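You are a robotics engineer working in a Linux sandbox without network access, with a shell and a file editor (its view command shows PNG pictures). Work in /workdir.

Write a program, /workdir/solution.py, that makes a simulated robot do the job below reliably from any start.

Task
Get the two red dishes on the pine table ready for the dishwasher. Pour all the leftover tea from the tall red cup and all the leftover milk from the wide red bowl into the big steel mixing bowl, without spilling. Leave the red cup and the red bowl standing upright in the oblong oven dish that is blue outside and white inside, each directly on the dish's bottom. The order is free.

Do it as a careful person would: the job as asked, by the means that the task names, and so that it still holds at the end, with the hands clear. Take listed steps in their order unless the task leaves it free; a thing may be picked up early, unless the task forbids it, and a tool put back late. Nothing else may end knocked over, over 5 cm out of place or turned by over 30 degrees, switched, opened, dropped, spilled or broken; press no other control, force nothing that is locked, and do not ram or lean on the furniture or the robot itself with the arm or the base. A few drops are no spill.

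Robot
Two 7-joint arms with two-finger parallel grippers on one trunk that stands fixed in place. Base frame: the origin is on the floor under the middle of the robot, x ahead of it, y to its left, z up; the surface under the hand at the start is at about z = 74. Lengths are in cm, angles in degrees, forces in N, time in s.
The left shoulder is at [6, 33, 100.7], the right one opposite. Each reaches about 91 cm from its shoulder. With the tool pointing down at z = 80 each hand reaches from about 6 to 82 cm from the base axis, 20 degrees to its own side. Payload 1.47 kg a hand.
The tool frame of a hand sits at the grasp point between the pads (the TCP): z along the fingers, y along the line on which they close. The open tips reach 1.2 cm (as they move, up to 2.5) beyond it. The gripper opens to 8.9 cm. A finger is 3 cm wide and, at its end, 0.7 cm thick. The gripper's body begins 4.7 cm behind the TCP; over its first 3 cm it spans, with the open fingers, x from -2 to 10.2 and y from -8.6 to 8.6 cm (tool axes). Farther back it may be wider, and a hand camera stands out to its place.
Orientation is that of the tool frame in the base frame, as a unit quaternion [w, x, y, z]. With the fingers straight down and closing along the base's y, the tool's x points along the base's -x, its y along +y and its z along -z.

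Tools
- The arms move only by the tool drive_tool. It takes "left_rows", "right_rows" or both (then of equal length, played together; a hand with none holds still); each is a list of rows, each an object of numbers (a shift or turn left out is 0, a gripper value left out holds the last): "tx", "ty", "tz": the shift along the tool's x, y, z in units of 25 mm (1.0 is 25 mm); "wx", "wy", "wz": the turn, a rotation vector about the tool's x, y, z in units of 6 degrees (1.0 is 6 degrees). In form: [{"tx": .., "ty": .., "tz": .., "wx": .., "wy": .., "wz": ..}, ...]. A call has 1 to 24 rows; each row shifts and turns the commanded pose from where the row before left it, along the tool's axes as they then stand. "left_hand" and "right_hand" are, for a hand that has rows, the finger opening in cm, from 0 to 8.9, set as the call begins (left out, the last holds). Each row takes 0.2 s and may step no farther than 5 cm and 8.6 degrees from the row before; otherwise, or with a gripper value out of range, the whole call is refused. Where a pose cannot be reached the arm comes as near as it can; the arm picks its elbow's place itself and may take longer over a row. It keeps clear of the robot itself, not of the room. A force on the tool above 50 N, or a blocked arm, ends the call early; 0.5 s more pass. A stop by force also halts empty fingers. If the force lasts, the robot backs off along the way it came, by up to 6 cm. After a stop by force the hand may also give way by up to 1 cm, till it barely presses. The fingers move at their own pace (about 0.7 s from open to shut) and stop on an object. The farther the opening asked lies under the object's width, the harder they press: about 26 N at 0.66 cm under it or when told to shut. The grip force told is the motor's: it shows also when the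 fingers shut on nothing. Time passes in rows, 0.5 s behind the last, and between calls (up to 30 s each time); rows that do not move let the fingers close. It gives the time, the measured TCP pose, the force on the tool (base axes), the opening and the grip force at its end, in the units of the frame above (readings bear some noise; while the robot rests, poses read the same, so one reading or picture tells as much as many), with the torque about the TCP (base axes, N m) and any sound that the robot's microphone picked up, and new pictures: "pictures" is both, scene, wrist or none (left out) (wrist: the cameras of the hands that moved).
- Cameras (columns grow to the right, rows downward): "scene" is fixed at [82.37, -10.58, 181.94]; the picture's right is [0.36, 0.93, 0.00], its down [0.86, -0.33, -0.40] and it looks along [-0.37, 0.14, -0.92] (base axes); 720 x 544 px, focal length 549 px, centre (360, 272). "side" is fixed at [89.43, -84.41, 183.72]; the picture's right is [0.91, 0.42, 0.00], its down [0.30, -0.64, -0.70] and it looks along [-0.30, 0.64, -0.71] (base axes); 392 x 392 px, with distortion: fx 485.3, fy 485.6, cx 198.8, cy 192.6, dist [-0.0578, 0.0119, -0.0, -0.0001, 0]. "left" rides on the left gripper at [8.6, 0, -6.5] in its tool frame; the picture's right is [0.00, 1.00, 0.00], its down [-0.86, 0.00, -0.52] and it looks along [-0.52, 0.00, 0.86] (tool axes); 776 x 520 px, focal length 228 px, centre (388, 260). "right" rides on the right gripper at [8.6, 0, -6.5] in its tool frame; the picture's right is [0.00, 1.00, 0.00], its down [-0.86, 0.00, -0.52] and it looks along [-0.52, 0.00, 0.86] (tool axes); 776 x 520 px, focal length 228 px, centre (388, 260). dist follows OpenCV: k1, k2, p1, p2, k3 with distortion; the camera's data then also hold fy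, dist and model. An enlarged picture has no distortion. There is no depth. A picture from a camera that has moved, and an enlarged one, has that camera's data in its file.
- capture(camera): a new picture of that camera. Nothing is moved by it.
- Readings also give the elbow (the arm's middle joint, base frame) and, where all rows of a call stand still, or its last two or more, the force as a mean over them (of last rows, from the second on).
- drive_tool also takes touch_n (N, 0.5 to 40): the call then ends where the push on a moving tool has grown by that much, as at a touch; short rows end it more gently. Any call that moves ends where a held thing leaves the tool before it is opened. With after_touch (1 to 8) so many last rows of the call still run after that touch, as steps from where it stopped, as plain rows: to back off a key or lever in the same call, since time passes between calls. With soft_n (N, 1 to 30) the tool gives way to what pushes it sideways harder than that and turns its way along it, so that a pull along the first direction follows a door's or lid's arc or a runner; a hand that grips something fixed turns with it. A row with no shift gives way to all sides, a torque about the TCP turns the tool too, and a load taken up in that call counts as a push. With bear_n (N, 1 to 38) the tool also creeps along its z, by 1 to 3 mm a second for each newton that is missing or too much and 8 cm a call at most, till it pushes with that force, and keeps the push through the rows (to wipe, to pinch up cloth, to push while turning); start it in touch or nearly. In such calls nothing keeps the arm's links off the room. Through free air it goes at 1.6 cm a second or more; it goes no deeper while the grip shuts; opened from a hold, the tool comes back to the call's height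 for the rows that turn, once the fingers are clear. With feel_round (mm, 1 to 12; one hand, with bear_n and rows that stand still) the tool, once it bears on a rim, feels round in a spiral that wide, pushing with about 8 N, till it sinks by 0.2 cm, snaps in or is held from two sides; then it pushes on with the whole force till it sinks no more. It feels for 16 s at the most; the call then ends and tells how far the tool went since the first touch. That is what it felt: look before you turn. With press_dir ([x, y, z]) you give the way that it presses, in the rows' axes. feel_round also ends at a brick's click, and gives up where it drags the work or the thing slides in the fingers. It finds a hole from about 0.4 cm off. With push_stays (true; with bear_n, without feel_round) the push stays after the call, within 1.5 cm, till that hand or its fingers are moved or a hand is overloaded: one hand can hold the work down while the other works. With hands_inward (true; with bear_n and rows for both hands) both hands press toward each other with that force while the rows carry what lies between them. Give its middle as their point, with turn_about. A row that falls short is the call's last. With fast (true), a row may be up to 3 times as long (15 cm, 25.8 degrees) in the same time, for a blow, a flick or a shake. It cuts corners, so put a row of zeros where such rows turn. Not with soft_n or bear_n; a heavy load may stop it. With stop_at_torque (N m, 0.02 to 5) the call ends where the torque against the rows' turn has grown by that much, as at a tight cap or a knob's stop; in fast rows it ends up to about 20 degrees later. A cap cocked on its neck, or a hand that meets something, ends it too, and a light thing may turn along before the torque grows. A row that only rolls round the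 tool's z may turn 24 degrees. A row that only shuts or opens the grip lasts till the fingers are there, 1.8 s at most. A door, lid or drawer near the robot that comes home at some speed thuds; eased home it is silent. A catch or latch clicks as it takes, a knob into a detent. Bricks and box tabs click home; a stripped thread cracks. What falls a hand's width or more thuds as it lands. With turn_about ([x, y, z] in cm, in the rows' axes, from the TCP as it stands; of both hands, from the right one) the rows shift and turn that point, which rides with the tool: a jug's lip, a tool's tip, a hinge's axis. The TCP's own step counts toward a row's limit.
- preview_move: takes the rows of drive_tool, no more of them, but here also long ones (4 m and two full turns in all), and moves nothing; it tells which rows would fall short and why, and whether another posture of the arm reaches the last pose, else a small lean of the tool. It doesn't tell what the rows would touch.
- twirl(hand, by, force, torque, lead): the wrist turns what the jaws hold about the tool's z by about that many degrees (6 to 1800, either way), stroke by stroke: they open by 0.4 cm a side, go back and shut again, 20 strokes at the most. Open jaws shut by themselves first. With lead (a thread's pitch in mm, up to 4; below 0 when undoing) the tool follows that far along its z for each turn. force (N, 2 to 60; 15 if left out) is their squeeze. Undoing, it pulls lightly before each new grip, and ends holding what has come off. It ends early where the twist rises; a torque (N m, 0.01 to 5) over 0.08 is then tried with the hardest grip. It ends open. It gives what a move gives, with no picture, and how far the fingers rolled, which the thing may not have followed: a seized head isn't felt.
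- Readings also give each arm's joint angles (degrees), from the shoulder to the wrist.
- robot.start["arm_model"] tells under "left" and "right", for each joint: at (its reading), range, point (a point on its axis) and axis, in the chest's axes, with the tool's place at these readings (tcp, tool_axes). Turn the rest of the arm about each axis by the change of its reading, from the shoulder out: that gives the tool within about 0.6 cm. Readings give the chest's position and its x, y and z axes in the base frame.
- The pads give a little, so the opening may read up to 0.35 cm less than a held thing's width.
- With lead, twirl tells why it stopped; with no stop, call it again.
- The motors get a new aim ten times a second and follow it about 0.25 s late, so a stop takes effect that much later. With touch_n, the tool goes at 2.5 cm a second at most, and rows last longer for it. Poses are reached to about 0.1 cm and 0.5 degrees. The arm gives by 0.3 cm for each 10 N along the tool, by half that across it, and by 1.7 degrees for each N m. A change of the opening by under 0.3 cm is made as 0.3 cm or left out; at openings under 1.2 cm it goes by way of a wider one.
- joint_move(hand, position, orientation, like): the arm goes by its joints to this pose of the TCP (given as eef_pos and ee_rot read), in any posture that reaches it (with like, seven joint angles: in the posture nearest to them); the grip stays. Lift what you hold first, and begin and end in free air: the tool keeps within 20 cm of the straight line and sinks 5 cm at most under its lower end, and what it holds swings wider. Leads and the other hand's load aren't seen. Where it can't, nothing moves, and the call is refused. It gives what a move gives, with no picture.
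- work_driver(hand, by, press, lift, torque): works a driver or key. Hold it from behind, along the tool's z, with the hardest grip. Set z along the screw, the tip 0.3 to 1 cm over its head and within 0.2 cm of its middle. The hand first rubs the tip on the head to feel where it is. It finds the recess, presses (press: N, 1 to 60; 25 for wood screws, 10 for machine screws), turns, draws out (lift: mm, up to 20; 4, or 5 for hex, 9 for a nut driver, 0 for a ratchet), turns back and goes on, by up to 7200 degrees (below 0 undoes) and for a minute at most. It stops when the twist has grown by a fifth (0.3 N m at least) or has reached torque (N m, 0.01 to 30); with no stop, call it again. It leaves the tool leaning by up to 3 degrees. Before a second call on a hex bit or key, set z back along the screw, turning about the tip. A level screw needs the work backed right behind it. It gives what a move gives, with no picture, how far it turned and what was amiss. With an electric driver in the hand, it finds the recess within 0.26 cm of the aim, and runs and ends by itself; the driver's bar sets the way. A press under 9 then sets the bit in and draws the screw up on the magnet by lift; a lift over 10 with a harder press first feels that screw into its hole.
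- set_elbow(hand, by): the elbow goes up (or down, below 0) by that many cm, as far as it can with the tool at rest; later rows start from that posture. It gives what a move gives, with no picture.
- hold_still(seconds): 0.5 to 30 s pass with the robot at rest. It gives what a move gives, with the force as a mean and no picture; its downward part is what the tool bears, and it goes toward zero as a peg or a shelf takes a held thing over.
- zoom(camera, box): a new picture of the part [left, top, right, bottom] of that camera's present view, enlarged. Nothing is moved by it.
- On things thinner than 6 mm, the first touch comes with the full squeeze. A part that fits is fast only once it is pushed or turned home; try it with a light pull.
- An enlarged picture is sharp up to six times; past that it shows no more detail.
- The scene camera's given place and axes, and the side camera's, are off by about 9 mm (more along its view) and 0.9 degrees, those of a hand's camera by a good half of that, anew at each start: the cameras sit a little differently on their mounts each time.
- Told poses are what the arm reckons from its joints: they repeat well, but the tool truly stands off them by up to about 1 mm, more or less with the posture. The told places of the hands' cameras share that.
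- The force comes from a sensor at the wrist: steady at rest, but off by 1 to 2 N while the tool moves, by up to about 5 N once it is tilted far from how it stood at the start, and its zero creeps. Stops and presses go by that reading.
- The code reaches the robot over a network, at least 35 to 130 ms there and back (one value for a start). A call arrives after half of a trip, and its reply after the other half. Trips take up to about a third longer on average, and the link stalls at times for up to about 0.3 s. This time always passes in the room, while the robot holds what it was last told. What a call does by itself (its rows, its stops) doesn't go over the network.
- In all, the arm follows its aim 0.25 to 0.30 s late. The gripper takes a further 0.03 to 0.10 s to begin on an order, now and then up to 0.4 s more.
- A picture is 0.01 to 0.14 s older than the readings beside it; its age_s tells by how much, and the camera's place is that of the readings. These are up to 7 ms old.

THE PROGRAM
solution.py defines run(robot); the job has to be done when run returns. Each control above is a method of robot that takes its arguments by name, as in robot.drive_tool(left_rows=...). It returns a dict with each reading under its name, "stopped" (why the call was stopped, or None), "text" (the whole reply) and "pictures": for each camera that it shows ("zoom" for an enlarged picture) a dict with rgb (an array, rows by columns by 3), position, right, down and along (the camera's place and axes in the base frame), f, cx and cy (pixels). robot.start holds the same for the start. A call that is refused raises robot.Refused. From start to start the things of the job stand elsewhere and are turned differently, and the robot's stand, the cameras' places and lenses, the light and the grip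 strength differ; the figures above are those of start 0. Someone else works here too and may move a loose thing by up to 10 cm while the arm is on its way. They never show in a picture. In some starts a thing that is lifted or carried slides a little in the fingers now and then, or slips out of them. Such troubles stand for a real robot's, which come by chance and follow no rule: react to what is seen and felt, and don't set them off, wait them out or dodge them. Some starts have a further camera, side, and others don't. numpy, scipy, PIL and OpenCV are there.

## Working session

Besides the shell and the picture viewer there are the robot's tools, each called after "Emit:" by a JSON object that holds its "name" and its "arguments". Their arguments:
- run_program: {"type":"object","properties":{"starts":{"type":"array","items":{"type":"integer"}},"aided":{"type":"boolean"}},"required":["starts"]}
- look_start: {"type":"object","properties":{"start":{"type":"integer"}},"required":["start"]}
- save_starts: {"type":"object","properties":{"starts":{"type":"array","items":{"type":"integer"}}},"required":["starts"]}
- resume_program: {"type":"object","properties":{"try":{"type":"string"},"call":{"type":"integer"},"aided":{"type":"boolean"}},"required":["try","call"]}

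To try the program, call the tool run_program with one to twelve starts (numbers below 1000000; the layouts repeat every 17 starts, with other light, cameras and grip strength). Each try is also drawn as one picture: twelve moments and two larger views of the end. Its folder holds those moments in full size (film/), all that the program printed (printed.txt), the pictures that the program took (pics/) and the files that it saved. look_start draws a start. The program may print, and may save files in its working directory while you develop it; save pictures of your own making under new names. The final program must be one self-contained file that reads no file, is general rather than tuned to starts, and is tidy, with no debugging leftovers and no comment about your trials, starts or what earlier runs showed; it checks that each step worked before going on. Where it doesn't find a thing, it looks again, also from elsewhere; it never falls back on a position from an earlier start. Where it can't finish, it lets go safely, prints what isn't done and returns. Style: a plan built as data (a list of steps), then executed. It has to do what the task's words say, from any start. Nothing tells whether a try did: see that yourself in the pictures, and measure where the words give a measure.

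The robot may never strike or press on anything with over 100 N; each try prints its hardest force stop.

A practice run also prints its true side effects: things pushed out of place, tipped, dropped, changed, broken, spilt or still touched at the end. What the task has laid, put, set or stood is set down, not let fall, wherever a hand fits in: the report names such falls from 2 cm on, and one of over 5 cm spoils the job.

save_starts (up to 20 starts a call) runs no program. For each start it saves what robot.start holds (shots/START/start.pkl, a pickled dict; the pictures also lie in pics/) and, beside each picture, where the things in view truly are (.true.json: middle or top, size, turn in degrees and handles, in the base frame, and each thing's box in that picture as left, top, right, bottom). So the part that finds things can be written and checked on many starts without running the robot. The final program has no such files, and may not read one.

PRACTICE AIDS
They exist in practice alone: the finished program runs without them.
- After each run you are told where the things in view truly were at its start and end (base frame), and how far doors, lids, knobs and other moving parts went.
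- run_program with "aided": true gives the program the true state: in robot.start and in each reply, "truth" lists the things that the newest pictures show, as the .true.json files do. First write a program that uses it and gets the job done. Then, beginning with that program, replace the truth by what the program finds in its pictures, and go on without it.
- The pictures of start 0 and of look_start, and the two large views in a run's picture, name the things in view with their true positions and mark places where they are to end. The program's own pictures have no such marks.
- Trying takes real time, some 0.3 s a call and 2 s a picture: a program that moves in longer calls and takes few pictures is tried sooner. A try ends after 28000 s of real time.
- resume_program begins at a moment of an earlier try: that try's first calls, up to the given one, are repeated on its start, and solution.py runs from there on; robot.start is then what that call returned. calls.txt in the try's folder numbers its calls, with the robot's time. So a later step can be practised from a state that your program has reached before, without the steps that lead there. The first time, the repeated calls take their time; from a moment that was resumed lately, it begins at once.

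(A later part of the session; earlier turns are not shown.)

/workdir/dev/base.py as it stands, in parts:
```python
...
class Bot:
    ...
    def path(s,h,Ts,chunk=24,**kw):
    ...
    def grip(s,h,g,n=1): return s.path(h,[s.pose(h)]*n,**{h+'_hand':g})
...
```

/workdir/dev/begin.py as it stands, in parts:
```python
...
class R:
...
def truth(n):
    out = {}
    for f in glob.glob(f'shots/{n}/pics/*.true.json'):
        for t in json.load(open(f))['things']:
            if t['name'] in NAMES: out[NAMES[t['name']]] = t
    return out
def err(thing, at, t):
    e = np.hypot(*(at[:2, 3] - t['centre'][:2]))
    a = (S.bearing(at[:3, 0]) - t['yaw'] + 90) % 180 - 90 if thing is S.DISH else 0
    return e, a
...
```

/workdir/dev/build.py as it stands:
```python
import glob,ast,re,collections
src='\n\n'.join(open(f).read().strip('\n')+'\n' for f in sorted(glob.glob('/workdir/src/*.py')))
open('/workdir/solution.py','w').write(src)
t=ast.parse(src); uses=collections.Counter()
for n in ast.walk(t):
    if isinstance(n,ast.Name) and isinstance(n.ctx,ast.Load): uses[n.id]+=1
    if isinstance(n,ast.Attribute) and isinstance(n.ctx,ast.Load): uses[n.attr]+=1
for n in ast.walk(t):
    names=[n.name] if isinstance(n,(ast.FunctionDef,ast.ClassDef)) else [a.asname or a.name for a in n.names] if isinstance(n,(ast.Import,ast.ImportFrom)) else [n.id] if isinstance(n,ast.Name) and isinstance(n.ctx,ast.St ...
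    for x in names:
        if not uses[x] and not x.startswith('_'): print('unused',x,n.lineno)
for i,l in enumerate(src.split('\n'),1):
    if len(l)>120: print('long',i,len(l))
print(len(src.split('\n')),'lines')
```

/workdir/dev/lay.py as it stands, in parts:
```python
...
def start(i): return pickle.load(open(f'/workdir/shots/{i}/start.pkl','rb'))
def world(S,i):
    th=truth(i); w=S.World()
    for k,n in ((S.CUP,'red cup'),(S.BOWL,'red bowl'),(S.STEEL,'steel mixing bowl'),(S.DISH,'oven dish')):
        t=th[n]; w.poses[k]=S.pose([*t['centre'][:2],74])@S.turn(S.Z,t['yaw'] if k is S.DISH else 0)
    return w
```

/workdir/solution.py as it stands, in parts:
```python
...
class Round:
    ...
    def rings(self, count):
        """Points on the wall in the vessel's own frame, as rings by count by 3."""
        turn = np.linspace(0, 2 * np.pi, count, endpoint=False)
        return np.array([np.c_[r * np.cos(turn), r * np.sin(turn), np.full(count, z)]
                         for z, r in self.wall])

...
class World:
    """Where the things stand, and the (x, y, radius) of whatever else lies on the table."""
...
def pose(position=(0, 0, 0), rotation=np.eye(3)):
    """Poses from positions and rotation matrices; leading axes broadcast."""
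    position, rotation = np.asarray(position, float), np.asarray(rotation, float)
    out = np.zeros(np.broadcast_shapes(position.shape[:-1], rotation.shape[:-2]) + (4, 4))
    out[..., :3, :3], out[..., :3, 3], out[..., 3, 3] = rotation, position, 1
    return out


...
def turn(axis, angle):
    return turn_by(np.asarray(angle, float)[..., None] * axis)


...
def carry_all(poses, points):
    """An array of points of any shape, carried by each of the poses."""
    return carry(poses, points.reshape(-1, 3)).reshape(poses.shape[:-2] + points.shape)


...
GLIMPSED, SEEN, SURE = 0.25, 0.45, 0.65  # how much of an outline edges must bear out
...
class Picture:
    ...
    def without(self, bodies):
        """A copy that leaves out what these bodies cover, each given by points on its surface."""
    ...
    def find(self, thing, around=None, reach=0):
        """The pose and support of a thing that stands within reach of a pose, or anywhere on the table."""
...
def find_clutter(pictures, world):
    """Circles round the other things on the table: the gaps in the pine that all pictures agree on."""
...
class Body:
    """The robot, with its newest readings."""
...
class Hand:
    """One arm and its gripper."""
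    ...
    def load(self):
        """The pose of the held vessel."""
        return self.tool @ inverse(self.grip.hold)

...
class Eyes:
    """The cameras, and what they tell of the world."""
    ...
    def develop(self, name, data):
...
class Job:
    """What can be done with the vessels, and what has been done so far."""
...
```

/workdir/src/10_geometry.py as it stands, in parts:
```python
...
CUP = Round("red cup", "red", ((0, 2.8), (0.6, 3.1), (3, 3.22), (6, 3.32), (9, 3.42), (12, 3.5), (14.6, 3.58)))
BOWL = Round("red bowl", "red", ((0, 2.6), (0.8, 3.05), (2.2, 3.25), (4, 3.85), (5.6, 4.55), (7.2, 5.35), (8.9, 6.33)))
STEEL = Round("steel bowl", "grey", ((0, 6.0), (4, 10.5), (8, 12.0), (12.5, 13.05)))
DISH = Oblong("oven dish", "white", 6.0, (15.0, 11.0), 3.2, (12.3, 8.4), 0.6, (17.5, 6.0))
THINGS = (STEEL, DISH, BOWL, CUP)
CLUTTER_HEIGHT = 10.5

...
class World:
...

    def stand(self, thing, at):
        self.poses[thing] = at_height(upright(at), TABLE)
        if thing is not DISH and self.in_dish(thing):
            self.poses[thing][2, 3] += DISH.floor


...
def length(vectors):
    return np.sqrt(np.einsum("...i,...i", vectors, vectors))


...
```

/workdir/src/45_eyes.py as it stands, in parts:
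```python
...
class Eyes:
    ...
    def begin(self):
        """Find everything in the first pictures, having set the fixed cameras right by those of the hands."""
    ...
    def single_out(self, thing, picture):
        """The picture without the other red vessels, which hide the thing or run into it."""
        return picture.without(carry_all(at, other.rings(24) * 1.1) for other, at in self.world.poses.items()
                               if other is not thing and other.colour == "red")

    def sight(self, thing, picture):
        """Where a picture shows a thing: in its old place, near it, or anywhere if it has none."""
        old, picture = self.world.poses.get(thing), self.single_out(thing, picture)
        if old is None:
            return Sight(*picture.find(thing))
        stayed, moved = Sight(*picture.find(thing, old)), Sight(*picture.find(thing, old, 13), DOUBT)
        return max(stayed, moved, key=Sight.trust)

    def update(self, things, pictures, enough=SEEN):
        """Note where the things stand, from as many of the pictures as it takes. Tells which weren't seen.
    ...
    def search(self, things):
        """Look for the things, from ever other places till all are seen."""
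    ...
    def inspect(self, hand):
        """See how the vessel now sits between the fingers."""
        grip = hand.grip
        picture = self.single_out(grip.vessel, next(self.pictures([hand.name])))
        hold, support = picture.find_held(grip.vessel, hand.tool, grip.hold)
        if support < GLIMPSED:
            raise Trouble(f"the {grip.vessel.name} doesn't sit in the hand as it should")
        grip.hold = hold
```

```bash
cd /workdir && cat > dev/b2.py <<'EOF'
import sys, pickle, numpy as np
sys.path.insert(0, '.'); sys.path.insert(0, 'dev')
import solution as S
from begin import truth, R
np.set_printoptions(precision=1, suppress=True)
for n in map(int, sys.argv[1:]):
    r = R(); r.start = pickle.load(open(f'shots/{n}/start.pkl', 'rb'))
    body = S.Body(r); hands = [S.Hand(body, k) for k in ('left', 'right')]; eyes = S.Eyes(body, hands, S.World()); T = truth(n)
    pics = {k: eyes.develop(k, d) for k, d in r.start['pictures'].items()}
    for name in eyes.fixed:
        print(n, name, np.array(r.start['pictures'][name]['position']), r.start['pictures'][name]['f'], r.start['pictures'][name].get('dist'))
        for thing in S.THINGS:
            at, sup = pics[name].find(thing)
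            line = f"  {thing.name:10} err {at[:2,3] - T[thing]['centre'][:2]} {sup:.2f}"
            for h in hands:
                c, s = pics[h.name].find(thing, at, 5)
                line += f" | {h.name} {c[:2,3] - T[thing]['centre'][:2]} {s:.2f}"
            print(line)
EOF
python dev/b2.py 918365 671205 154876
```

```text
918365 scene [  7.6   4.5 217.9] 634.6 None
  steel bowl err [ 2.5 -2.2] 0.54 | left [-0.9  0.3] 0.26 | right [-0.2  0.2] 0.35
  oven dish  err [ 2.5 -1.2] 0.65 | left [-0.3 -0.3] 0.64 | right [-0. -0.] 0.51
  red bowl   err [ 3.5 -1.6] 0.65 | left [-0.6 -0.3] 0.88 | right [0.  0.2] 0.84
  red cup    err [36.3 38.5] 0.53 | left [30.6 36.5] 0.23 | right [29.7 34.7] 0.66
918365 side [ 96.1 -53.1 158. ] 365.4 [-0.1  0.  -0.  -0.   0. ]
  steel bowl err [0.6 0.9] 0.71 | left [-0.9  0.3] 0.26 | right [-0.2  0.2] 0.35
  oven dish  err [0.9 0.8] 0.67 | left [-0.3 -0.3] 0.64 | right [0.  0.2] 0.51
  red bowl   err [0.8 0.6] 0.92 | left [-0.6 -0.3] 0.88 | right [0.1 0.2] 0.86
  red cup    err [1.  1.1] 0.79 | left [-0.3 -0.1] 0.92 | right [ 0.2 -0. ] 0.89
671205 scene [ 89.3  11.8 180. ] 529.1 None
  steel bowl err [-2.  -0.5] 0.94 | left [-0.2 -0.8] 0.43 | right [-0.4  0.1] 0.30
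  oven dish  err [-2.4  0. ] 0.73 | left [ 0.2 -0.4] 0.66 | right [-0.2  0.3] 0.49
  red bowl   err [-1.6 -0. ] 0.81 | left [ 0.1 -0.6] 0.90 | right [-0.2  0.3] 0.92
  red cup    err [-2.5 -0.6] 0.95 | left [ 0.6 -1.5] 0.93 | right [-0.1  0.2] 0.93
671205 side [ 74.3 -59.8 161.4] 381.8 [-0.1  0.  -0.  -0.   0. ]
  steel bowl err [ 0.4 -0. ] 0.90 | left [-0.2 -0.8] 0.42 | right [-0.9  0.9] 0.31
  oven dish  err [-0.2  0.3] 0.51 | left [ 0.  -0.5] 0.58 | right [-0.2  0.3] 0.49
  red bowl   err [0.2 0.6] 0.92 | left [ 0.1 -0.6] 0.89 | right [-0.2  0.3] 0.92
  red cup    err [-10.8  58.9] 0.71 | left [-15.   60.5] 0.63 | right [-15.7  55.8] 0.64
154876 scene [ 65.5  -2.2 182.1] 478.5 None
  steel bowl err [-0.3  0.2] 0.95 | left [-0.7 -0. ] 0.53 | right [-0.9 -0.1] 0.42
  oven dish  err [-0.7 -0.3] 0.92 | left [-0.5 -0.2] 0.57 | right [-0.6  0. ] 0.65
  red bowl   err [-0.7 -0. ] 0.86 | left [-0.3 -0.3] 0.91 | right [-0.7 -0.4] 0.92
  red cup    err [-0.2 -0.2] 0.94 | left [-0.7  0.1] 0.94 | right [-0.7  0.1] 0.94
154876 side [ 33.8 -63.9 153.8] 321.6 [-0.1  0.  -0.  -0.   0. ]
  steel bowl err [-0.5  0.3] 0.67 | left [-0.7  0. ] 0.53 | right [-1.  -0.1] 0.42
  oven dish  err [-0.3  0.4] 0.66 | left [-0.5 -0.2] 0.57 | right [-0.6  0. ] 0.65
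  red bowl   err [-0.4 -0.5] 0.92 | left [-0.3 -0.3] 0.91 | right [-0.7 -0.5] 0.92
  red cup    err [0.  0.8] 0.93 | left [-0.7  0.1] 0.92 | right [-0.7  0.1] 0.94
```

View /workdir/shots/918365/pics/000_scene.png

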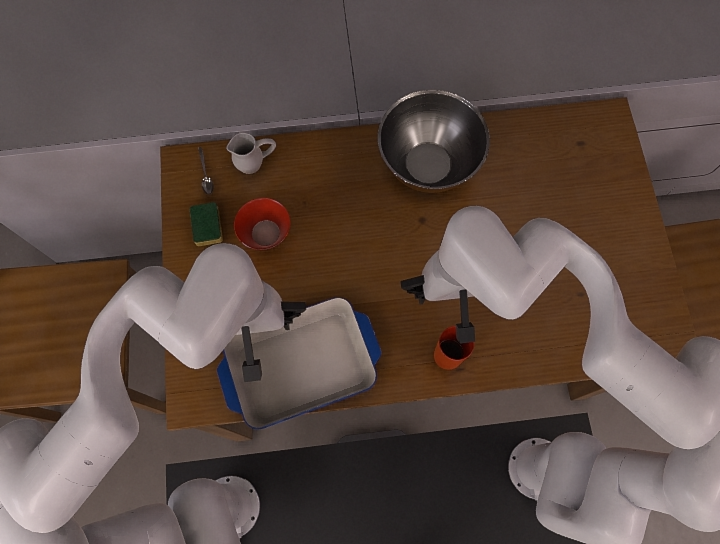

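Emit:
{"name": "save_starts", "arguments": {"starts": [5011,16229,27443,39871,52013,64877,88001,93319,111119,123457,146003,168731,179021,191447,214003,226789,238901,257003,269981,281233]}}

```text
shots/5011: start.pkl, pics/000_scene.true.json, pics/000_right.true.json, pics/000_left.true.json, pics/000_side.true.json
shots/16229: start.pkl, pics/000_scene.true.json, pics/000_right.true.json, pics/000_left.true.json, pics/000_side.true.json
shots/27443: start.pkl, pics/000_scene.true.json, pics/000_right.true.json, pics/000_left.true.json, pics/000_side.true.json
shots/39871: start.pkl, pics/000_scene.true.json, pics/000_right.true.json, pics/000_left.true.json, pics/000_side.true.json
shots/52013: start.pkl, pics/000_scene.true.json, pics/000_right.true.json, pics/000_left.true.json, pics/000_side.true.json
shots/64877: start.pkl, pics/000_scene.true.json, pics/000_right.true.json, pics/000_left.true.json, pics/000_side.true.json
shots/88001: start.pkl, pics/000_scene.true.json, pics/000_right.true.json, pics/000_left.true.json, pics/000_side.true.json
shots/93319: start.pkl, pics/000_scene.true.json, pics/000_right.true.json, pics/000_left.true.json, pics/000_side.true.json
shots/111119: start.pkl, pics/000_scene.true.json, pics/000_right.true.json, pics/000_left.true.json, pics/000_side.true.json
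shots/123457: start.pkl, pics/000_scene.true.json, pics/000_right.true.json, pics/000_left.true.json, pics/000_side.true.json
shots/146003: start.pkl, pics/000_scene.true.json, pics/000_right.true.json, pics/000_left.true.json, pics/000_side.true.json
shots/168731: start.pkl, pics/000_scene.true.json, pics/000_right.true.json, pics/000_left.true.json, pics/000_side.true.json
shots/179021: start.pkl, pics/000_scene.true.json, pics/000_right.true.json, pics/000_left.true.json, pics/000_side.true.json
shots/191447: start.pkl, pics/000_scene.true.json, pics/000_right.true.json, pics/000_left.true.json, pics/000_side.true.json
shots/214003: start.pkl, pics/000_scene.true.json, pics/000_right.true.json, pics/000_left.true.json, pics/000_side.true.json
shots/226789: start.pkl, pics/000_scene.true.json, pics/000_right.true.json, pics/000_left.true.json, pics/000_side.true.json
shots/238901: start.pkl, pics/000_scene.true.json, pics/000_right.true.json, pics/000_left.true.json, pics/000_side.true.json
shots/257003: start.pkl, pics/000_scene.true.json, pics/000_right.true.json, pics/000_left.true.json, pics/000_side.true.json
shots/269981: start.pkl, pics/000_scene.true.json, pics/000_right.true.json, pics/000_left.true.json, pics/000_side.true.json
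shots/281233: start.pkl, pics/000_scene.true.json, pics/000_right.true.json, pics/000_left.true.json, pics/000_side.true.json
```

Emit:
{"name": "save_starts", "arguments": {"starts": [303017,326549,338111,349907,372223,384481,396007,421117,433339,445561,468803,479909,491213,521009,533327,545549,557771,572003,599999,611111]}}

```text
shots/303017: start.pkl, pics/000_scene.true.json, pics/000_right.true.json, pics/000_left.true.json, pics/000_side.true.json
shots/326549: start.pkl, pics/000_scene.true.json, pics/000_right.true.json, pics/000_left.true.json, pics/000_side.true.json
shots/338111: start.pkl, pics/000_scene.true.json, pics/000_right.true.json, pics/000_left.true.json, pics/000_side.true.json
shots/349907: start.pkl, pics/000_scene.true.json, pics/000_right.true.json, pics/000_left.true.json, pics/000_side.true.json
shots/372223: start.pkl, pics/000_scene.true.json, pics/000_right.true.json, pics/000_left.true.json, pics/000_side.true.json
shots/384481: start.pkl, pics/000_scene.true.json, pics/000_right.true.json, pics/000_left.true.json, pics/000_side.true.json
shots/396007: start.pkl, pics/000_scene.true.json, pics/000_right.true.json, pics/000_left.true.json, pics/000_side.true.json
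shots/421117: start.pkl, pics/000_scene.true.json, pics/000_right.true.json, pics/000_left.true.json, pics/000_side.true.json
shots/433339: start.pkl, pics/000_scene.true.json, pics/000_right.true.json, pics/000_left.true.json, pics/000_side.true.json
shots/445561: start.pkl, pics/000_scene.true.json, pics/000_right.true.json, pics/000_left.true.json, pics/000_side.true.json
shots/468803: start.pkl, pics/000_scene.true.json, pics/000_right.true.json, pics/000_left.true.json, pics/000_side.true.json
shots/479909: start.pkl, pics/000_scene.true.json, pics/000_right.true.json, pics/000_left.true.json, pics/000_side.true.json
shots/491213: start.pkl, pics/000_scene.true.json, pics/000_right.true.json, pics/000_left.true.json, pics/000_side.true.json
shots/521009: start.pkl, pics/000_scene.true.json, pics/000_right.true.json, pics/000_left.true.json, pics/000_side.true.json
shots/533327: start.pkl, pics/000_scene.true.json, pics/000_right.true.json, pics/000_left.true.json, pics/000_side.true.json
shots/545549: start.pkl, pics/000_scene.true.json, pics/000_right.true.json, pics/000_left.true.json, pics/000_side.true.json
shots/557771: start.pkl, pics/000_scene.true.json, pics/000_right.true.json, pics/000_left.true.json, pics/000_side.true.json
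shots/572003: start.pkl, pics/000_scene.true.json, pics/000_right.true.json, pics/000_left.true.json, pics/000_side.true.json
shots/599999: start.pkl, pics/000_scene.true.json, pics/000_right.true.json, pics/000_left.true.json, pics/000_side.true.json
shots/611111: start.pkl, pics/000_scene.true.json, pics/000_right.true.json, pics/000_left.true.json, pics/000_side.true.json
```

Emit:
{"name": "save_starts", "arguments": {"starts": [623333,646463,658687,683003,695227,714443,726667,738889,757001,769223,781447,793669,815881,828103,840323,852547,879001,891223,903449,930007]}}

```text
shots/623333: start.pkl, pics/000_scene.true.json, pics/000_right.true.json, pics/000_left.true.json, pics/000_side.true.json
shots/646463: start.pkl, pics/000_scene.true.json, pics/000_right.true.json, pics/000_left.true.json, pics/000_side.true.json
shots/658687: start.pkl, pics/000_scene.true.json, pics/000_right.true.json, pics/000_left.true.json, pics/000_side.true.json
shots/683003: start.pkl, pics/000_scene.true.json, pics/000_right.true.json, pics/000_left.true.json, pics/000_side.true.json
shots/695227: start.pkl, pics/000_scene.true.json, pics/000_right.true.json, pics/000_left.true.json, pics/000_side.true.json
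shots/714443: start.pkl, pics/000_scene.true.json, pics/000_right.true.json, pics/000_left.true.json, pics/000_side.true.json
shots/726667: start.pkl, pics/000_scene.true.json, pics/000_right.true.json, pics/000_left.true.json, pics/000_side.true.json
shots/738889: start.pkl, pics/000_scene.true.json, pics/000_right.true.json, pics/000_left.true.json, pics/000_side.true.json
shots/757001: start.pkl, pics/000_scene.true.json, pics/000_right.true.json, pics/000_left.true.json, pics/000_side.true.json
shots/769223: start.pkl, pics/000_scene.true.json, pics/000_right.true.json, pics/000_left.true.json, pics/000_side.true.json
shots/781447: start.pkl, pics/000_scene.true.json, pics/000_right.true.json, pics/000_left.true.json, pics/000_side.true.json
shots/793669: start.pkl, pics/000_scene.true.json, pics/000_right.true.json, pics/000_left.true.json, pics/000_side.true.json
shots/815881: start.pkl, pics/000_scene.true.json, pics/000_right.true.json, pics/000_left.true.json, pics/000_side.true.json
shots/828103: start.pkl, pics/000_scene.true.json, pics/000_right.true.json, pics/000_left.true.json, pics/000_side.true.json
shots/840323: start.pkl, pics/000_scene.true.json, pics/000_right.true.json, pics/000_left.true.json, pics/000_side.true.json
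shots/852547: start.pkl, pics/000_scene.true.json, pics/000_right.true.json, pics/000_left.true.json, pics/000_side.true.json
shots/879001: start.pkl, pics/000_scene.true.json, pics/000_right.true.json, pics/000_left.true.json, pics/000_side.true.json
shots/891223: start.pkl, pics/000_scene.true.json, pics/000_right.true.json, pics/000_left.true.json, pics/000_side.true.json
shots/903449: start.pkl, pics/000_scene.true.json, pics/000_right.true.json, pics/000_left.true.json, pics/000_side.true.json
shots/930007: start.pkl, pics/000_scene.true.json, pics/000_right.true.json, pics/000_left.true.json, pics/000_side.true.json
```

Emit:
{"name": "save_starts", "arguments": {"starts": [942227,966451,978673,990893,3001,3002,3003,3004,3005,3006,3007,3008,3009,3010,3011,3012,3013,3014,3015,3016]}}

```text
shots/942227: start.pkl, pics/000_scene.true.json, pics/000_right.true.json, pics/000_left.true.json, pics/000_side.true.json
shots/966451: start.pkl, pics/000_scene.true.json, pics/000_right.true.json, pics/000_left.true.json, pics/000_side.true.json
shots/978673: start.pkl, pics/000_scene.true.json, pics/000_right.true.json, pics/000_left.true.json, pics/000_side.true.json
shots/990893: start.pkl, pics/000_scene.true.json, pics/000_right.true.json, pics/000_left.true.json, pics/000_side.true.json
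shots/3001: start.pkl, pics/000_scene.true.json, pics/000_right.true.json, pics/000_left.true.json, pics/000_side.true.json
shots/3002: start.pkl, pics/000_scene.true.json, pics/000_right.true.json, pics/000_left.true.json, pics/000_side.true.json
shots/3003: start.pkl, pics/000_scene.true.json, pics/000_right.true.json, pics/000_left.true.json, pics/000_side.true.json
shots/3004: start.pkl, pics/000_scene.true.json, pics/000_right.true.json, pics/000_left.true.json, pics/000_side.true.json
shots/3005: start.pkl, pics/000_scene.true.json, pics/000_right.true.json, pics/000_left.true.json, pics/000_side.true.json
shots/3006: start.pkl, pics/000_scene.true.json, pics/000_right.true.json, pics/000_left.true.json, pics/000_side.true.json
shots/3007: start.pkl, pics/000_scene.true.json, pics/000_right.true.json, pics/000_left.true.json, pics/000_side.true.json
shots/3008: start.pkl, pics/000_scene.true.json, pics/000_right.true.json, pics/000_left.true.json, pics/000_side.true.json
shots/3009: start.pkl, pics/000_scene.true.json, pics/000_right.true.json, pics/000_left.true.json, pics/000_side.true.json
shots/3010: start.pkl, pics/000_scene.true.json, pics/000_right.true.json, pics/000_left.true.json, pics/000_side.true.json
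shots/3011: start.pkl, pics/000_scene.true.json, pics/000_right.true.json, pics/000_left.true.json, pics/000_side.true.json
shots/3012: start.pkl, pics/000_scene.true.json, pics/000_right.true.json, pics/000_left.true.json, pics/000_side.true.json
shots/3013: start.pkl, pics/000_scene.true.json, pics/000_right.true.json, pics/000_left.true.json, pics/000_side.true.json
shots/3014: start.pkl, pics/000_scene.true.json, pics/000_right.true.json, pics/000_left.true.json, pics/000_side.true.json
shots/3015: start.pkl, pics/000_scene.true.json, pics/000_right.true.json, pics/000_left.true.json, pics/000_side.true.json
shots/3016: start.pkl, pics/000_scene.true.json, pics/000_right.true.json, pics/000_left.true.json, pics/000_side.true.json
```

```bash
cd /workdir && cat > dev/b3.py <<'EOF'
"""Raw first sightings for every saved start."""
import sys, glob, pickle, numpy as np
from multiprocessing import Pool
sys.path.insert(0, '.'); sys.path.insert(0, 'dev')
import solution as S
from begin import truth, R
def tpose(t): return S.pose([*t['centre'][:2], S.TABLE]) @ S.turn(S.Z, t['yaw'])
def one(n):
    r = R(); r.start = pickle.load(open(f'shots/{n}/start.pkl', 'rb'))
    body = S.Body(r); hands = [S.Hand(body, k) for k in ('left', 'right')]; eyes = S.Eyes(body, hands, S.World()); T = truth(n)
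    pics = {k: eyes.develop(k, d) for k, d in r.start['pictures'].items()}
    out = {'n': n, 'mount': [eyes.cameras[h.name].mount_known for h in hands]}
    for thing in S.THINGS:
        tp = tpose(T[thing]); out['true', thing.name] = tp
        for name in eyes.fixed:
            out[name, thing.name] = pics[name].find(thing)
            out[name, thing.name, 'near'] = pics[name].find(thing, tp, 5)
            if thing.colour == 'red':
                own = pics[name].without([S.carry_all(out[name, thing.name, 'near'][0], thing.rings(24) * 1.2)])
                out[name, thing.name, 'false'] = own.find(thing)
        for h in hands:
            out[h.name, thing.name, 'near'] = pics[h.name].find(thing, tp, 5)
    return out
if __name__ == '__main__':
    starts = sorted(int(d.split('/')[1]) for d in glob.glob('shots/*'))
    with Pool(2) as p: res = p.map(one, starts)
    pickle.dump(res, open('dev/b3.pkl', 'wb'))
    print(len(res))
EOF
time OMP_NUM_THREADS=1 OPENBLAS_NUM_THREADS=1 python dev/b3.py
```

```text
137
real	5m43.403s
user	10m39.938s
sys	0m4.893s
```

```bash
cd /workdir && cat > dev/b4.py <<'EOF'
import sys, pickle, numpy as np
sys.path.insert(0, '.')
import solution as S
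np.set_printoptions(precision=2, suppress=True, linewidth=160)
res = pickle.load(open('dev/b3.pkl', 'rb'))
print('mount unknown', [(o['n'], o['mount']) for o in res if not all(o['mount'])])
d = lambda o, at, t: np.hypot(*(at - o['true', t.name])[:2, 3])
Q = [0, 2, 10, 50, 90, 98, 100]
for cam in ('scene', 'side'):
    for t in S.THINGS:
        sup = np.array([o[cam, t.name][1] for o in res]); e = np.array([d(o, o[cam, t.name][0], t) for o in res])
        wrong = [(o['n'], round(s, 2), round(o[cam, t.name, 'near'][1], 2)) for o, s, x in zip(res, sup, e) if x > 5.5]
        print(cam, t.name, 'support', np.percentile(sup[e <= 5.5], Q), 'wrong', len(wrong), [tuple(map(float, w)) for w in wrong if w[1] > 0.4])
        if t.colour == 'red':
            print('      false ceiling', np.percentile([o[cam, t.name, 'false'][1] for o in res], Q))
for t in S.THINGS:
    sup = np.array([o[h, t.name, 'near'][1] for o in res for h in ('left', 'right')]); e = np.array([d(o, o[h, t.name, 'near'][0], t) for o in res for h in ('left', 'right')])
    for lo, hi in ((.25, .45), (.45, .55), (.55, .65), (.65, 1.1)):
        m = (sup >= lo) & (sup < hi)
        if m.any(): print('hand', t.name, lo, m.sum(), np.percentile(e[m], [50, 90, 100]))
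EOF
python dev/b4.py
```

```text
mount unknown []
scene steel bowl support [0.52 0.58 0.67 0.83 0.95 0.96 0.97] wrong 0 []
scene oven dish support [0.49 0.51 0.58 0.76 0.89 0.93 0.94] wrong 0 []
scene red bowl support [0.57 0.62 0.7  0.82 0.91 0.94 0.95] wrong 0 []
      false ceiling [0.15 0.16 0.22 0.28 0.33 0.45 0.53]
scene red cup support [0.52 0.62 0.86 0.94 0.95 0.96 0.96] wrong 2 [(918365.0, 0.53, 0.34)]
      false ceiling [0.18 0.26 0.38 0.47 0.53 0.56 0.77]
side steel bowl support [0.49 0.57 0.65 0.85 0.93 0.94 0.96] wrong 2 [(3004.0, 0.59, 0.44), (942227.0, 0.48, 0.4)]
side oven dish support [0.35 0.44 0.52 0.69 0.8  0.85 0.92] wrong 1 [(8.0, 0.52, 0.52)]
side red bowl support [0.72 0.75 0.88 0.92 0.95 0.96 0.96] wrong 0 []
      false ceiling [0.07 0.28 0.3  0.36 0.42 0.48 0.55]
side red cup support [0.69 0.77 0.89 0.94 0.96 0.96 0.97] wrong 10 [(1.0, 0.94, 0.94), (16.0, 0.69, 0.69), (36.0, 0.76, 0.59), (3004.0, 0.72, 0.91), (100003.0, 0.92, 0.74), (384481.0, 0.77, 0.8), (634971.0, 0.66, 0.93), (671205.0, 0.71, 0.88), (891223.0, 0.67, 0.53), (942227.0, 0.75, 0.0)]
      false ceiling [0.54 0.57 0.63 0.69 0.77 0.86 0.94]
hand steel bowl 0.25 160 [0.48 0.93 1.56]
hand steel bowl 0.45 85 [0.31 0.69 1.24]
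hand steel bowl 0.55 14 [0.4  0.76 0.86]
hand oven dish 0.45 56 [0.43 5.67 6.15]
hand oven dish 0.55 75 [0.34 0.72 5.86]
hand oven dish 0.65 143 [0.3  0.58 1.16]
hand red bowl 0.25 3 [0.87 1.09 1.15]
hand red bowl 0.45 14 [0.79 1.28 1.8 ]
hand red bowl 0.55 11 [0.55 0.99 1.5 ]
hand red bowl 0.65 242 [0.42 0.84 2.49]
hand red cup 0.25 11 [0.6  6.85 6.92]
hand red cup 0.45 2 [0.46 0.47 0.47]
hand red cup 0.55 5 [0.28 0.88 1.08]
hand red cup 0.65 240 [0.33 0.83 1.92]
```

```bash
cd /workdir && cat > dev/b5.py <<'EOF'
import sys, glob, pickle, numpy as np
from multiprocessing import Pool
sys.path.insert(0, '.'); sys.path.insert(0, 'dev')
import solution as S
from begin import R
res = pickle.load(open('dev/b3.pkl', 'rb'))
def one(o):
    r = R(); r.start = pickle.load(open(f"shots/{o['n']}/start.pkl", 'rb'))
    body = S.Body(r); hands = [S.Hand(body, k) for k in ('left', 'right')]; eyes = S.Eyes(body, hands, S.World())
    out = {'n': o['n']}
    for name in eyes.fixed:
        p = eyes.develop(name, r.start['pictures'][name])
        m = {t: S.carry_all(o[name, t.name, 'near'][0], t.rings(24) * 1.1) for t in (S.CUP, S.BOWL)}
        out[name, 'nobowl'] = p.without([m[S.BOWL]]).find(S.CUP)
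        both = p.without(m.values())
        out[name, 'cup'], out[name, 'bowl'] = both.find(S.CUP), both.find(S.BOWL)
    return out
if __name__ == '__main__':
    np.set_printoptions(precision=2, suppress=True, linewidth=160)
    with Pool(2) as p: outs = p.map(one, res)
    Q = [0, 2, 10, 50, 90, 98, 100]
    for name in ('scene', 'side'):
        print(name, 'cup ceiling', np.percentile([q[name, 'cup'][1] for q in outs], Q), 'bowl', np.percentile([q[name, 'bowl'][1] for q in outs], Q))
        print('  high', [(q['n'], round(float(q[name, 'cup'][1]), 2), q[name, 'cup'][0][:2, 3].round().tolist()) for q in outs if q[name, 'cup'][1] > 0.45][:14])
        for o, q in zip(res, outs):
            at, s = q[name, 'nobowl']; e = np.hypot(*(at - o['true', 'red cup'])[:2, 3])
            if e > 5.5: print('  wrong', o['n'], round(s, 2), at[:2, 3], 'true', o['true', 'red cup'][:2, 3], 'near', round(o[name, 'red cup', 'near'][1], 2))
EOF
time OMP_NUM_THREADS=1 OPENBLAS_NUM_THREADS=1 python dev/b5.py
```

```text
scene cup ceiling [0.01 0.02 0.03 0.07 0.2  0.4  0.47] bowl [0.01 0.01 0.01 0.04 0.1  0.14 0.16]
  high [(7, 0.47, [47.0, -14.0])]
  wrong 3 0.28 [ 38.34 -35.5 ] true [ 34.1 -40.5] near 0.23
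side cup ceiling [0.05 0.06 0.08 0.15 0.32 0.64 0.7 ] bowl [0.02 0.03 0.04 0.08 0.22 0.4  0.53]
  high [(7, 0.67, [49.0, -23.0]), (3016, 0.52, [54.0, 0.0]), (111119, 0.68, [51.0, -28.0]), (146003, 0.58, [52.0, -28.0]), (214003, 0.62, [53.0, -25.0]), (318842, 0.7, [54.0, -29.0]), (457783, 0.6, [51.0, -28.0]), (769223, 0.63, [53.0, -10.0])]
  wrong 942227 0.08 [ 17.07 -14.2 ] true [ 49.7 -21.7] near 0.0
real	2m15.872s
user	4m12.340s
sys	0m3.713s
```

```bash
cd /workdir && cat > dev/b6.py <<'EOF'
import sys, pickle, numpy as np
sys.path.insert(0, '.')
import solution as S
np.set_printoptions(precision=2, suppress=True, linewidth=160)
res = pickle.load(open('dev/b3.pkl', 'rb'))
Q = [50, 90, 98, 100]
def variants(at, off, sup):
    sure, seen, mid = sup > S.SURE, sup > S.SEEN, sup > .55
    yield 'none', np.zeros(2)
    yield 'median sure', np.median(off[sure], 0) if sure.any() else np.zeros(2)
    yield 'median .55', np.median(off[mid], 0) if mid.any() else np.zeros(2)
    yield 'median seen', np.median(off[seen], 0)
    yield 'median glimpsed', np.median(off[sup > S.GLIMPSED], 0)
    yield 'mean sure', off[sure].mean(0) if sure.any() else np.zeros(2)
for cam in ('scene', 'side'):
    table = {}
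    for o in res:
        good = [t for t in S.THINGS if o[cam, t.name, 'near'][1] > S.SEEN]
        rows = [(o[cam, t.name, 'near'][0][:2, 3], o[h, t.name, 'near'][0][:2, 3], o[h, t.name, 'near'][1]) for t in good for h in ('left', 'right')]
        at, close, sup = (np.array(x) for x in zip(*rows))
        for k, shift in variants(at, close - at, sup):
            table.setdefault(k, []).append([np.hypot(*(o[cam, t.name, 'near'][0][:2, 3] + shift - o['true', t.name][:2, 3])) if t in good else np.nan for t in S.THINGS])
    for k, v in table.items():
        v = np.array(v)
        print(f'{cam:6}{k:16}', *(np.nanpercentile(v[:, i], Q) for i in range(4)), [res[j]['n'] for j in np.nanargmax(v, 0)])
EOF
python dev/b6.py; cat src/45_eyes.py | sed -n 18,75p
```

```text
scene none             [1.26 2.27 3.14 3.46] [1.39 2.48 3.15 3.37] [1.44 2.46 3.39 4.01] [1.33 2.39 3.07 3.15] [491213, 942227, 445561, 17]
scene median sure      [0.44 0.83 1.18 1.69] [0.41 0.76 1.12 1.19] [0.44 0.92 1.29 1.43] [0.4  0.77 1.08 1.42] [918365, 793669, 64877, 557771]
scene median .55       [0.45 0.82 1.18 1.6 ] [0.35 0.69 0.98 1.1 ] [0.45 0.95 1.31 1.57] [0.39 0.76 1.08 1.42] [918365, 64877, 990893, 557771]
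scene median seen      [0.37 0.78 1.09 1.55] [0.38 0.73 0.96 1.1 ] [0.44 0.77 1.34 1.79] [0.42 0.77 1.12 1.4 ] [611111, 64877, 990893, 557771]
scene median glimpsed  [0.33 0.74 1.06 1.31] [0.43 0.79 0.99 1.06] [0.44 0.78 1.14 1.63] [0.43 0.74 1.05 1.51] [611111, 64877, 990893, 557771]
scene mean sure        [0.4  0.76 1.06 1.69] [0.4  0.82 1.03 1.17] [0.42 0.83 1.3  1.42] [0.42 0.73 1.05 1.16] [918365, 918365, 64877, 433339]
side  none             [1.   1.89 2.32 2.73] [1.18 2.13 2.82 5.66] [1.34 2.5  2.89 3.38] [1.1  1.99 2.5  3.57] [521009, 8, 623333, 16]
side  median sure      [0.45 0.88 1.07 1.51] [0.3  0.62 0.93 4.66] [0.42 0.78 1.14 1.55] [0.34 0.78 1.04 1.12] [7, 8, 757001, 123457]
side  median .55       [0.47 0.83 1.14 1.51] [0.3  0.57 0.96 4.57] [0.41 0.82 1.16 1.71] [0.39 0.75 1.04 1.12] [7, 8, 757001, 123457]
side  median seen      [0.44 0.78 1.15 1.41] [0.28 0.61 0.91 4.57] [0.39 0.82 1.13 1.59] [0.36 0.74 1.01 1.1 ] [7, 8, 757001, 623333]
side  median glimpsed  [0.37 0.74 0.82 1.13] [0.33 0.64 0.94 4.72] [0.4  0.83 1.1  1.47] [0.35 0.75 0.91 0.98] [88001, 8, 757001, 738889]
side  mean sure        [0.45 0.9  1.11 1.46] [0.32 0.68 0.91 3.75] [0.4  0.84 1.13 1.39] [0.37 0.76 1.01 1.25] [7, 8, 757001, 8]
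class Eyes:
    """The cameras, and what they tell of the world."""

    def __init__(self, body, hands, world):
        self.body, self.hands, self.world = body, hands, world
        self.cameras = {name: Camera() for name in body.robot.start["pictures"]}
        self.fixed = sorted(set(self.cameras) - {hand.name for hand in hands})

    def develop(self, name, data):
        picture = Picture(self.cameras[name], data)
        for hand in self.hands:
            if hand.name != name:
                picture.hide(*hand.balls())
            elif hand.gap > OPEN - 0.15 and not picture.camera.mount_known:
                picture.learn_mount(hand.tool)
        return picture

    def pictures(self, names):
        return (self.develop(name, self.body.picture(name)) for name in names)

    def begin(self):
        """Find everything in the first pictures, having set the fixed cameras right by those of the hands."""
        pictures = {name: self.develop(name, data) for name, data in self.body.robot.start["pictures"].items()}
        for name in self.fixed:
            found = [(thing, *pictures[name].find(thing)) for thing in THINGS]
            pairs = [(at, *pictures[hand.name].find(thing, at, 5))
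                     for thing, at, support in found if support > SEEN for hand in self.hands]
            offsets = [(close - at)[:3, 3] for at, close, support in pairs if support > SURE]
            if offsets:
                self.cameras[name].shift = np.median(offsets, 0)
        self.update(THINGS, [pictures[name] for name in self.fixed])
        self.world.clutter = find_clutter(pictures.values(), self.world)

    def single_out(self, thing, picture):
        """The picture without the other red vessels, which hide the thing or run into it."""
        return picture.without(carry_all(at, other.rings(24) * 1.1) for other, at in self.world.poses.items()
                               if other is not thing and other.colour == "red")

    def sight(self, thing, picture):
        """Where a picture shows a thing: in its old place, near it, or anywhere if it has none."""
        old, picture = self.world.poses.get(thing), self.single_out(thing, picture)
        if old is None:
            return Sight(*picture.find(thing))
        stayed, moved = Sight(*picture.find(thing, old)), Sight(*picture.find(thing, old, 13), DOUBT)
        return max(stayed, moved, key=Sight.trust)

    def update(self, things, pictures, enough=SEEN):
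        """Note where the things stand, from as many of the pictures as it takes. Tells which weren't seen.

        With enough trust, a glimpse of a thing in its old place also counts as seeing it.
        """
        best = dict.fromkeys(things, Sight(None, 0))
        for picture in pictures:
            for thing in things:
                if best[thing].trust() < SURE:
                    best[thing] = max(best[thing], self.sight(thing, picture), key=Sight.trust)
            if all(sight.trust() >= SURE for sight in best.values()):
                break
```

```bash
cd /workdir && cp solution.py dev/solution_24of24.py && python - <<'EOF'
p = 'src/45_eyes.py'
s = open(p).read()
old_begin = s[s.index('    def begin(self):'):s.index('    def sight(self, thing, picture):')]
new_begin = '''    def begin(self):
        """Find one thing after the other in the first pictures, having set the fixed cameras right."""
        pictures = {name: self.develop(name, data) for name, data in self.body.robot.start["pictures"].items()}
        fixed = [pictures[name] for name in self.fixed]
        for picture in fixed:
            align(picture, [pictures[hand.name] for hand in self.hands])
        for thing in THINGS:
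            self.update([thing], fixed)
        self.world.clutter = find_clutter(pictures.values(), self.world)

'''
s = s.replace(old_begin, new_begin)
s = s.replace('''class Eyes:
    """The cameras, and''', '''def single_out(thing, picture, poses):
    """The picture without the other red vessels, which hide the thing, run into it or pass for it."""
    return picture.without(carry_all(at, other.rings(24) * 1.1) for other, at in poses.items()
                           if other is not thing and other.colour == "red")


def align(picture, closer):
    """Shift a picture's camera so that it sees the things where the closer pictures do."""
    poses = {}
    for thing in THINGS:
        at, support = single_out(thing, picture, poses).find(thing)
        if support > SEEN:
            poses[thing] = at
    pairs = [(at, *near.find(thing, at, 5)) for thing, at in poses.items() for near in closer]
    offsets = [(close - at)[:3, 3] for at, close, support in pairs if support > GLIMPSED]
    if offsets:
        picture.camera.shift = np.median(offsets, 0)


class Eyes:
    """The cameras, and''')
s = s.replace('self.world.poses.get(thing), self.single_out(thing, picture)', 'self.world.poses.get(thing), single_out(thing, picture, self.world.poses)')
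s = s.replace('picture = self.single_out(grip.vessel, next(self.pictures([hand.name])))', 'picture = single_out(grip.vessel, next(self.pictures([hand.name])), self.world.poses)')
open(p, 'w').write(s)
EOF
grep -n "single_out" src/*.py dev/fault.py dev/tail.py; grep -n "^THINGS" src/*.py
python - <<'EOF'
p = '/workdir/src/10_geometry.py'
s = open(p).read()
s = s.replace("THINGS = (STEEL, DISH, BOWL, CUP)\n", "THINGS = (STEEL, DISH, BOWL, CUP)  # in the order in which they are looked for, the plainest first\n")
open(p, 'w').write(s)
EOF
python dev/build.py
cat > dev/b7.py <<'EOF'
"""First sightings of the built program, with and without the side camera."""
import sys, glob, pickle, numpy as np
from multiprocessing import Pool
sys.path.insert(0, '.'); sys.path.insert(0, 'dev')
import solution as S
from begin import truth, R, err
def one(n):
    T, out = truth(n), []
    for side in (True, False):
        r = R(); r.start = pickle.load(open(f'shots/{n}/start.pkl', 'rb'))
        if not side: del r.start['pictures']['side']
        w = S.Job(r).world
        out.append([max(err(t, w.poses[t], T[t])[0], abs(err(t, w.poses[t], T[t])[1]) / 3) if t in w.poses else np.nan for t in S.THINGS] + [len(w.clutter)])
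    return out
if __name__ == '__main__':
    np.set_printoptions(precision=2, suppress=True, linewidth=160)
    starts = sorted(int(d.split('/')[1]) for d in glob.glob('shots/*'))
    with Pool(2) as p: res = np.array(p.map(one, starts))
    for k, name in enumerate(('with side', 'without side')):
        print(name, 'clutter counts', np.bincount(res[:, k, 4].astype(int)))
        for i, t in enumerate(S.THINGS):
            v = res[:, k, i]
            print('  ', t.name, np.nanpercentile(v, [50, 90, 98, 100]), 'worst', starts[np.nanargmax(v)], 'unseen', [n for n, x in zip(starts, v) if np.isnan(x)])
EOF
time OMP_NUM_THREADS=1 OPENBLAS_NUM_THREADS=1 python dev/b7.py
```

```text
src/45_eyes.py:18:def single_out(thing, picture, poses):
src/45_eyes.py:28:        at, support = single_out(thing, picture, poses).find(thing)
src/45_eyes.py:69:        old, picture = self.world.poses.get(thing), single_out(thing, picture, self.world.poses)
src/45_eyes.py:118:        picture = single_out(grip.vessel, next(self.pictures([hand.name])), self.world.poses)
src/10_geometry.py:87:THINGS = (STEEL, DISH, BOWL, CUP)
unused run 1297
1314 lines
with side clutter counts [ 1  8 98 29  1]
   steel bowl [0.32 0.67 0.83 1.3 ] worst 611111 unseen []
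   oven dish [0.4  0.77 0.97 1.02] worst 64877 unseen []
   red bowl [0.43 0.83 1.24 1.51] worst 990893 unseen []
   red cup [0.41 0.73 1.   1.48] worst 557771 unseen []
without side clutter counts [ 1  6 73 48  9]
   steel bowl [0.32 0.7  0.98 1.3 ] worst 611111 unseen []
   oven dish [0.46 0.82 1.05 1.13] worst 658687 unseen []
   red bowl [0.43 0.83 1.16 1.51] worst 990893 unseen []
   red cup [0.43 0.76 1.08 1.53] worst 769223 unseen [3, 918365]
real	9m16.507s
user	17m20.961s
sys	0m11.708s
```

```bash
cd /workdir && python - <<'EOF'
p = 'src/45_eyes.py'
s = open(p).read()
s = s.replace('''        for thing in THINGS:
            self.update([thing], fixed)
        self.world.clutter''', '''        missing = [thing for thing in THINGS if self.update([thing], fixed)]
        with suppress(Trouble):
            self.search(missing)
        self.world.clutter''')
s = s.replace('"""Find one thing after the other in the first pictures, having set the fixed cameras right."""',
              '"""Set the fixed cameras right, find one thing after the other, and note what else is on the table."""')
open(p, 'w').write(s)
p = 'src/10_geometry.py'
s = open(p).read()
s = s.replace('''    def stand(self, thing, at):
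        self.poses[thing] =''', '''    def stand(self, thing, at):
        """Note where a thing stands. One that was missing may have passed for clutter."""
        if thing not in self.poses:
            self.clutter = [(x, y, r) for x, y, r in self.clutter if length(at[:2, 3] - (x, y)) > r]
        self.poses[thing] =''')
open(p, 'w').write(s)
EOF
python dev/build.py; cat dev/mkfault.py; cat dev/fault.py; cat dev/s.py | head -30
```

```text
unused run 1301
1318 lines
"""usage: mkfault.py START:fault,fault ...  -> solution.py with dev tail and injected faults"""
import sys,pickle,glob
table={}
for a in sys.argv[1:]:
    s,f=a.split(':'); d=pickle.load(open(f'shots/{s}/start.pkl','rb'))
    table[tuple(round(float(x),0) for x in list(d['right_eef_pos'])+list(d['left_eef_pos']))]=f.split(',')
src='\n\n'.join(open(f).read().rstrip('\n')+'\n' for f in sorted(glob.glob('src/*.py')))
open('solution.py','w').write(src+open('dev/tail.py').read()+f'\nFAULTS={table!r}\n'+open('dev/fault.py').read())
_run2=run
def run(robot):
    me=np.r_[robot.start['right_eef_pos'],robot.start['left_eef_pos']]
    F=set(min(FAULTS.items(),key=lambda kv:np.abs(np.array(kv[0])-me).sum())[1]) if FAULTS else set()
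    print('faults',sorted(F)); rng=np.random.default_rng(int(abs(me.sum())*100))
    N={CUP:'cup',BOWL:'bowl',STEEL:'steel',DISH:'dish'}
    def once(n):
        if n in F: F.remove(n); return True
    def ghost(job,th):
        job.world.poses[th]=pose(9.5*direction(np.array(rng.uniform(0,360))))@job.world.poses[th]
    if once('noside'): del robot.start['pictures']['side']
    oh=Eyes.search
    def search(self,things):
        oh(self,things)
        if len(things)==3 and things[1] is DISH and once('ghost'+N[things[0]]): ghost(self,things[0])
    Eyes.search=search
    oc=Job.carry_over
    def carry_over(self,hand,plan,target=None,*a):
        if target and once('ghost'+N[target]+N[hand.grip.vessel]): ghost(self,target)
        return oc(self,hand,plan,target,*a)
    ohv=Job.hover
    def hover(self,v,*a):
        if once('noway'+N[v]): raise NoWay('injected')
        return ohv(self,v,*a)
    Job.hover=hover
    Job.carry_over=carry_over
    ob=Hand.bring
    def bring(self,*p,**k):
        if once('slip'+N[self.grip.vessel]):
            g,self.grip=self.grip,None
            self.move(pose((0,0,1.5))@self.tool); self.set_fingers(HANDLING[g.vessel].opening)
            self.move(pose((0,0,9))@self.tool); self.set_fingers(0); print('empty gap',self.gap,self.reading('grasp_force')); self.grip=g
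        return ob(self,*p,**k)
    Hand.bring=bring
    ocl=Job.clear
    def clear(self,_):
        for v in HANDLING:
            if once('retake'+N[v]): self.emptied.discard(v); return
        return ocl(self,_)
    PLAN[-1]=Step(PLAN[-1].words,clear,Job.is_clear)
    _run2(robot)
import sys,re,numpy as np
for d in sys.argv[1:]:
    L=open(d+'/log.txt').read().split('\n'); ev=[]; worst={}; sl={}; plans=[]; lows=[]
    for l in L:
        if any(k in l for k in('TRUEMOVE','REFUSED','PREVIEW','SOUND')) or ('drive' in l or 'joint' in l) and re.search(r'gap [-\d.]+ [a-z]',l) and 'changed by as much' not in l: ev.append(l[:200])
        m=re.match(r'\S+ +see (\w+) (\w+ \w+) ([-\d.]+) \[.*?\] err \[(.*?)\]',l)
        if m:
            e=np.hypot(*map(float,m[4].split())); s=float(m[3]); k=('F' if m[1] in('scene','side') else 'W')+m[2].split()[-1][0]+m[2][0]
            if s>=.45: worst[k]=max(worst.get(k,0),e)
            if k[0]=='W' and s<.5: lows.append(f'{l.split()[0]}:{k}{s}')
        m=re.match(r'(\S+) +held red (\w+) ([\d.]+) slid \[(.*?)\].*err \[(.*?)\]',l)
        if m:
            sl.setdefault(m[2],[]).append(float(m[4].split()[2])); worst['H'+m[2][0]]=max(worst.get('H'+m[2][0],0),np.linalg.norm(list(map(float,m[5].split()))))
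            if float(m[3])<.45: lows.append(f'{m[1]}:H{m[3]}')
        m=re.match(r'\S+ plan (\w)\w+ red (\w+) \[ *([\d.]*).*\] *(pitch \d+)?',l)
        if m: plans.append(f"{m[2][0]}{m[1]}{m[3] or '-'}"+('' if (m[4] or '61')[-2:] in('22','61','62') else m[4]))
    print(d[5:],' '.join(plans),'|',' '.join(f'{k}{v:.1f}' for k,v in sorted(worst.items())),'| slid',{k:(min(v),max(v)) for k,v in sl.items()},'low',lows)
    for e in ev: print('      ',e)
```

```bash
cd /workdir && sed -n 1,60p dev/tail.py | cut -c1-200; python dev/mkfault.py 3:noside 918365:noside 137906:noside 611111:noside 64877:noside 990893:noside 557771:noside 769223:noside 658687:noside 942227:noside,slipcup 3004:ghostcup 100003:noside,ghostbowl && python -c "import solution"
```

```text
# ---- dev logging
_run=run
def run(robot):
    import pickle,time
    np.set_printoptions(suppress=True,linewidth=200,precision=1)
    NAMES={CUP:'red cup',BOWL:'red bowl',STEEL:'steel mixing bowl',DISH:'oven dish'}
    f=open('log.txt','w'); J=[]; last={}
    def log(*a): print('%.1f'%(J[0].body.readings['time_s'] if J else 0),*a,file=f,flush=True)
    def T(): return {t['name']:t for t in J[0].body.readings.get('truth',[])}
    oi=Job.__init__
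    def init(self,robot):
        ob=Eyes.begin; Eyes.begin=lambda s:None; oi(self,robot); Eyes.begin=ob; J.append(self); self.eyes.begin(); log('clutter',np.array(self.world.clutter).tolist())
    Job.__init__=init
    oc=Body.call
    def call(self,c,**k):
        try: r=oc(self,c,**k)
        except Trouble as e: log('REFUSED',e); raise
        if c=='preview_move':
            if 'fall short' in r['text']: log('PREVIEW',r['text'][:200])
        elif c=='hold_still': log('hold',[r[h.name+'_wrist_force'] for h in J[0].hands if h.grip])
        elif c!='capture':
            for h in J[0].hands:
                if h.name+'_rows' in k or k.get('hand')==h.name:
                    log(c[:5],h.name[0],h.tool[:3,3],'F',h.reading('wrist_force'),'gap',h.gap,(r['stopped'] or '')[:130], h.reading('joint angles').round() if c=='joint_move' else '')
        for l in r.get('text','').split('\n'):
            if 'sound' in l or 'heard' in l: log('SOUND',l)
        for n,t in T().items():
            th=[k for k in NAMES if NAMES[k]==n]
            if th and J[0].holder(th[0]): last.pop(n,None); continue
            if n in last and length(np.subtract(t['centre'],last[n]))>.6: log('TRUEMOVE',n,last[n],t['centre'],t['tilt'],t['yaw'])
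            last[n]=t['centre']
        return r
    Body.call=call
    os_=Eyes.sight
    def sight(self,thing,pic):
        o=os_(self,thing,pic); at,s=o.at,o.support; t=T().get(NAMES[thing]); cam=[n for n,c in self.cameras.items() if c is pic.camera][0]
        log('  see',cam,thing.name,'%.2f'%s,at[:2,3],'err',at[:2,3]-t['centre'][:2] if t else '','MOVED' if o.doubt else '')
        return o
    Eyes.sight=sight
    of=Picture.find_held
    def fh(self,v,tool,hold):
        H,s=of(self,v,tool,hold); P=tool@inverse(H); t=T().get(NAMES[v])
        log('  held',v.name,'%.2f'%s,'slid',(H-J[0].holder(v).grip.first_hold)[:3,3],'lean %.0f z %.1f'%(lean(P),P[2,3]),*(('err',carry(P,np.array([[0,0,v.height/2]]))[0]-t['centre'],t['tilt']) if t e
        return H,s
    Picture.find_held=fh
    op=globals()['plan_job']
    def pj(arm,v,*a):
        o=op(arm,v,*a); log('plan',arm.name,v.name,o.cost[:4],'pitch %.0f'%(lean(o.path[0,-1])-90) if len(o) else ''); return o
    globals()['plan_job']=pj
    _run(robot)
```

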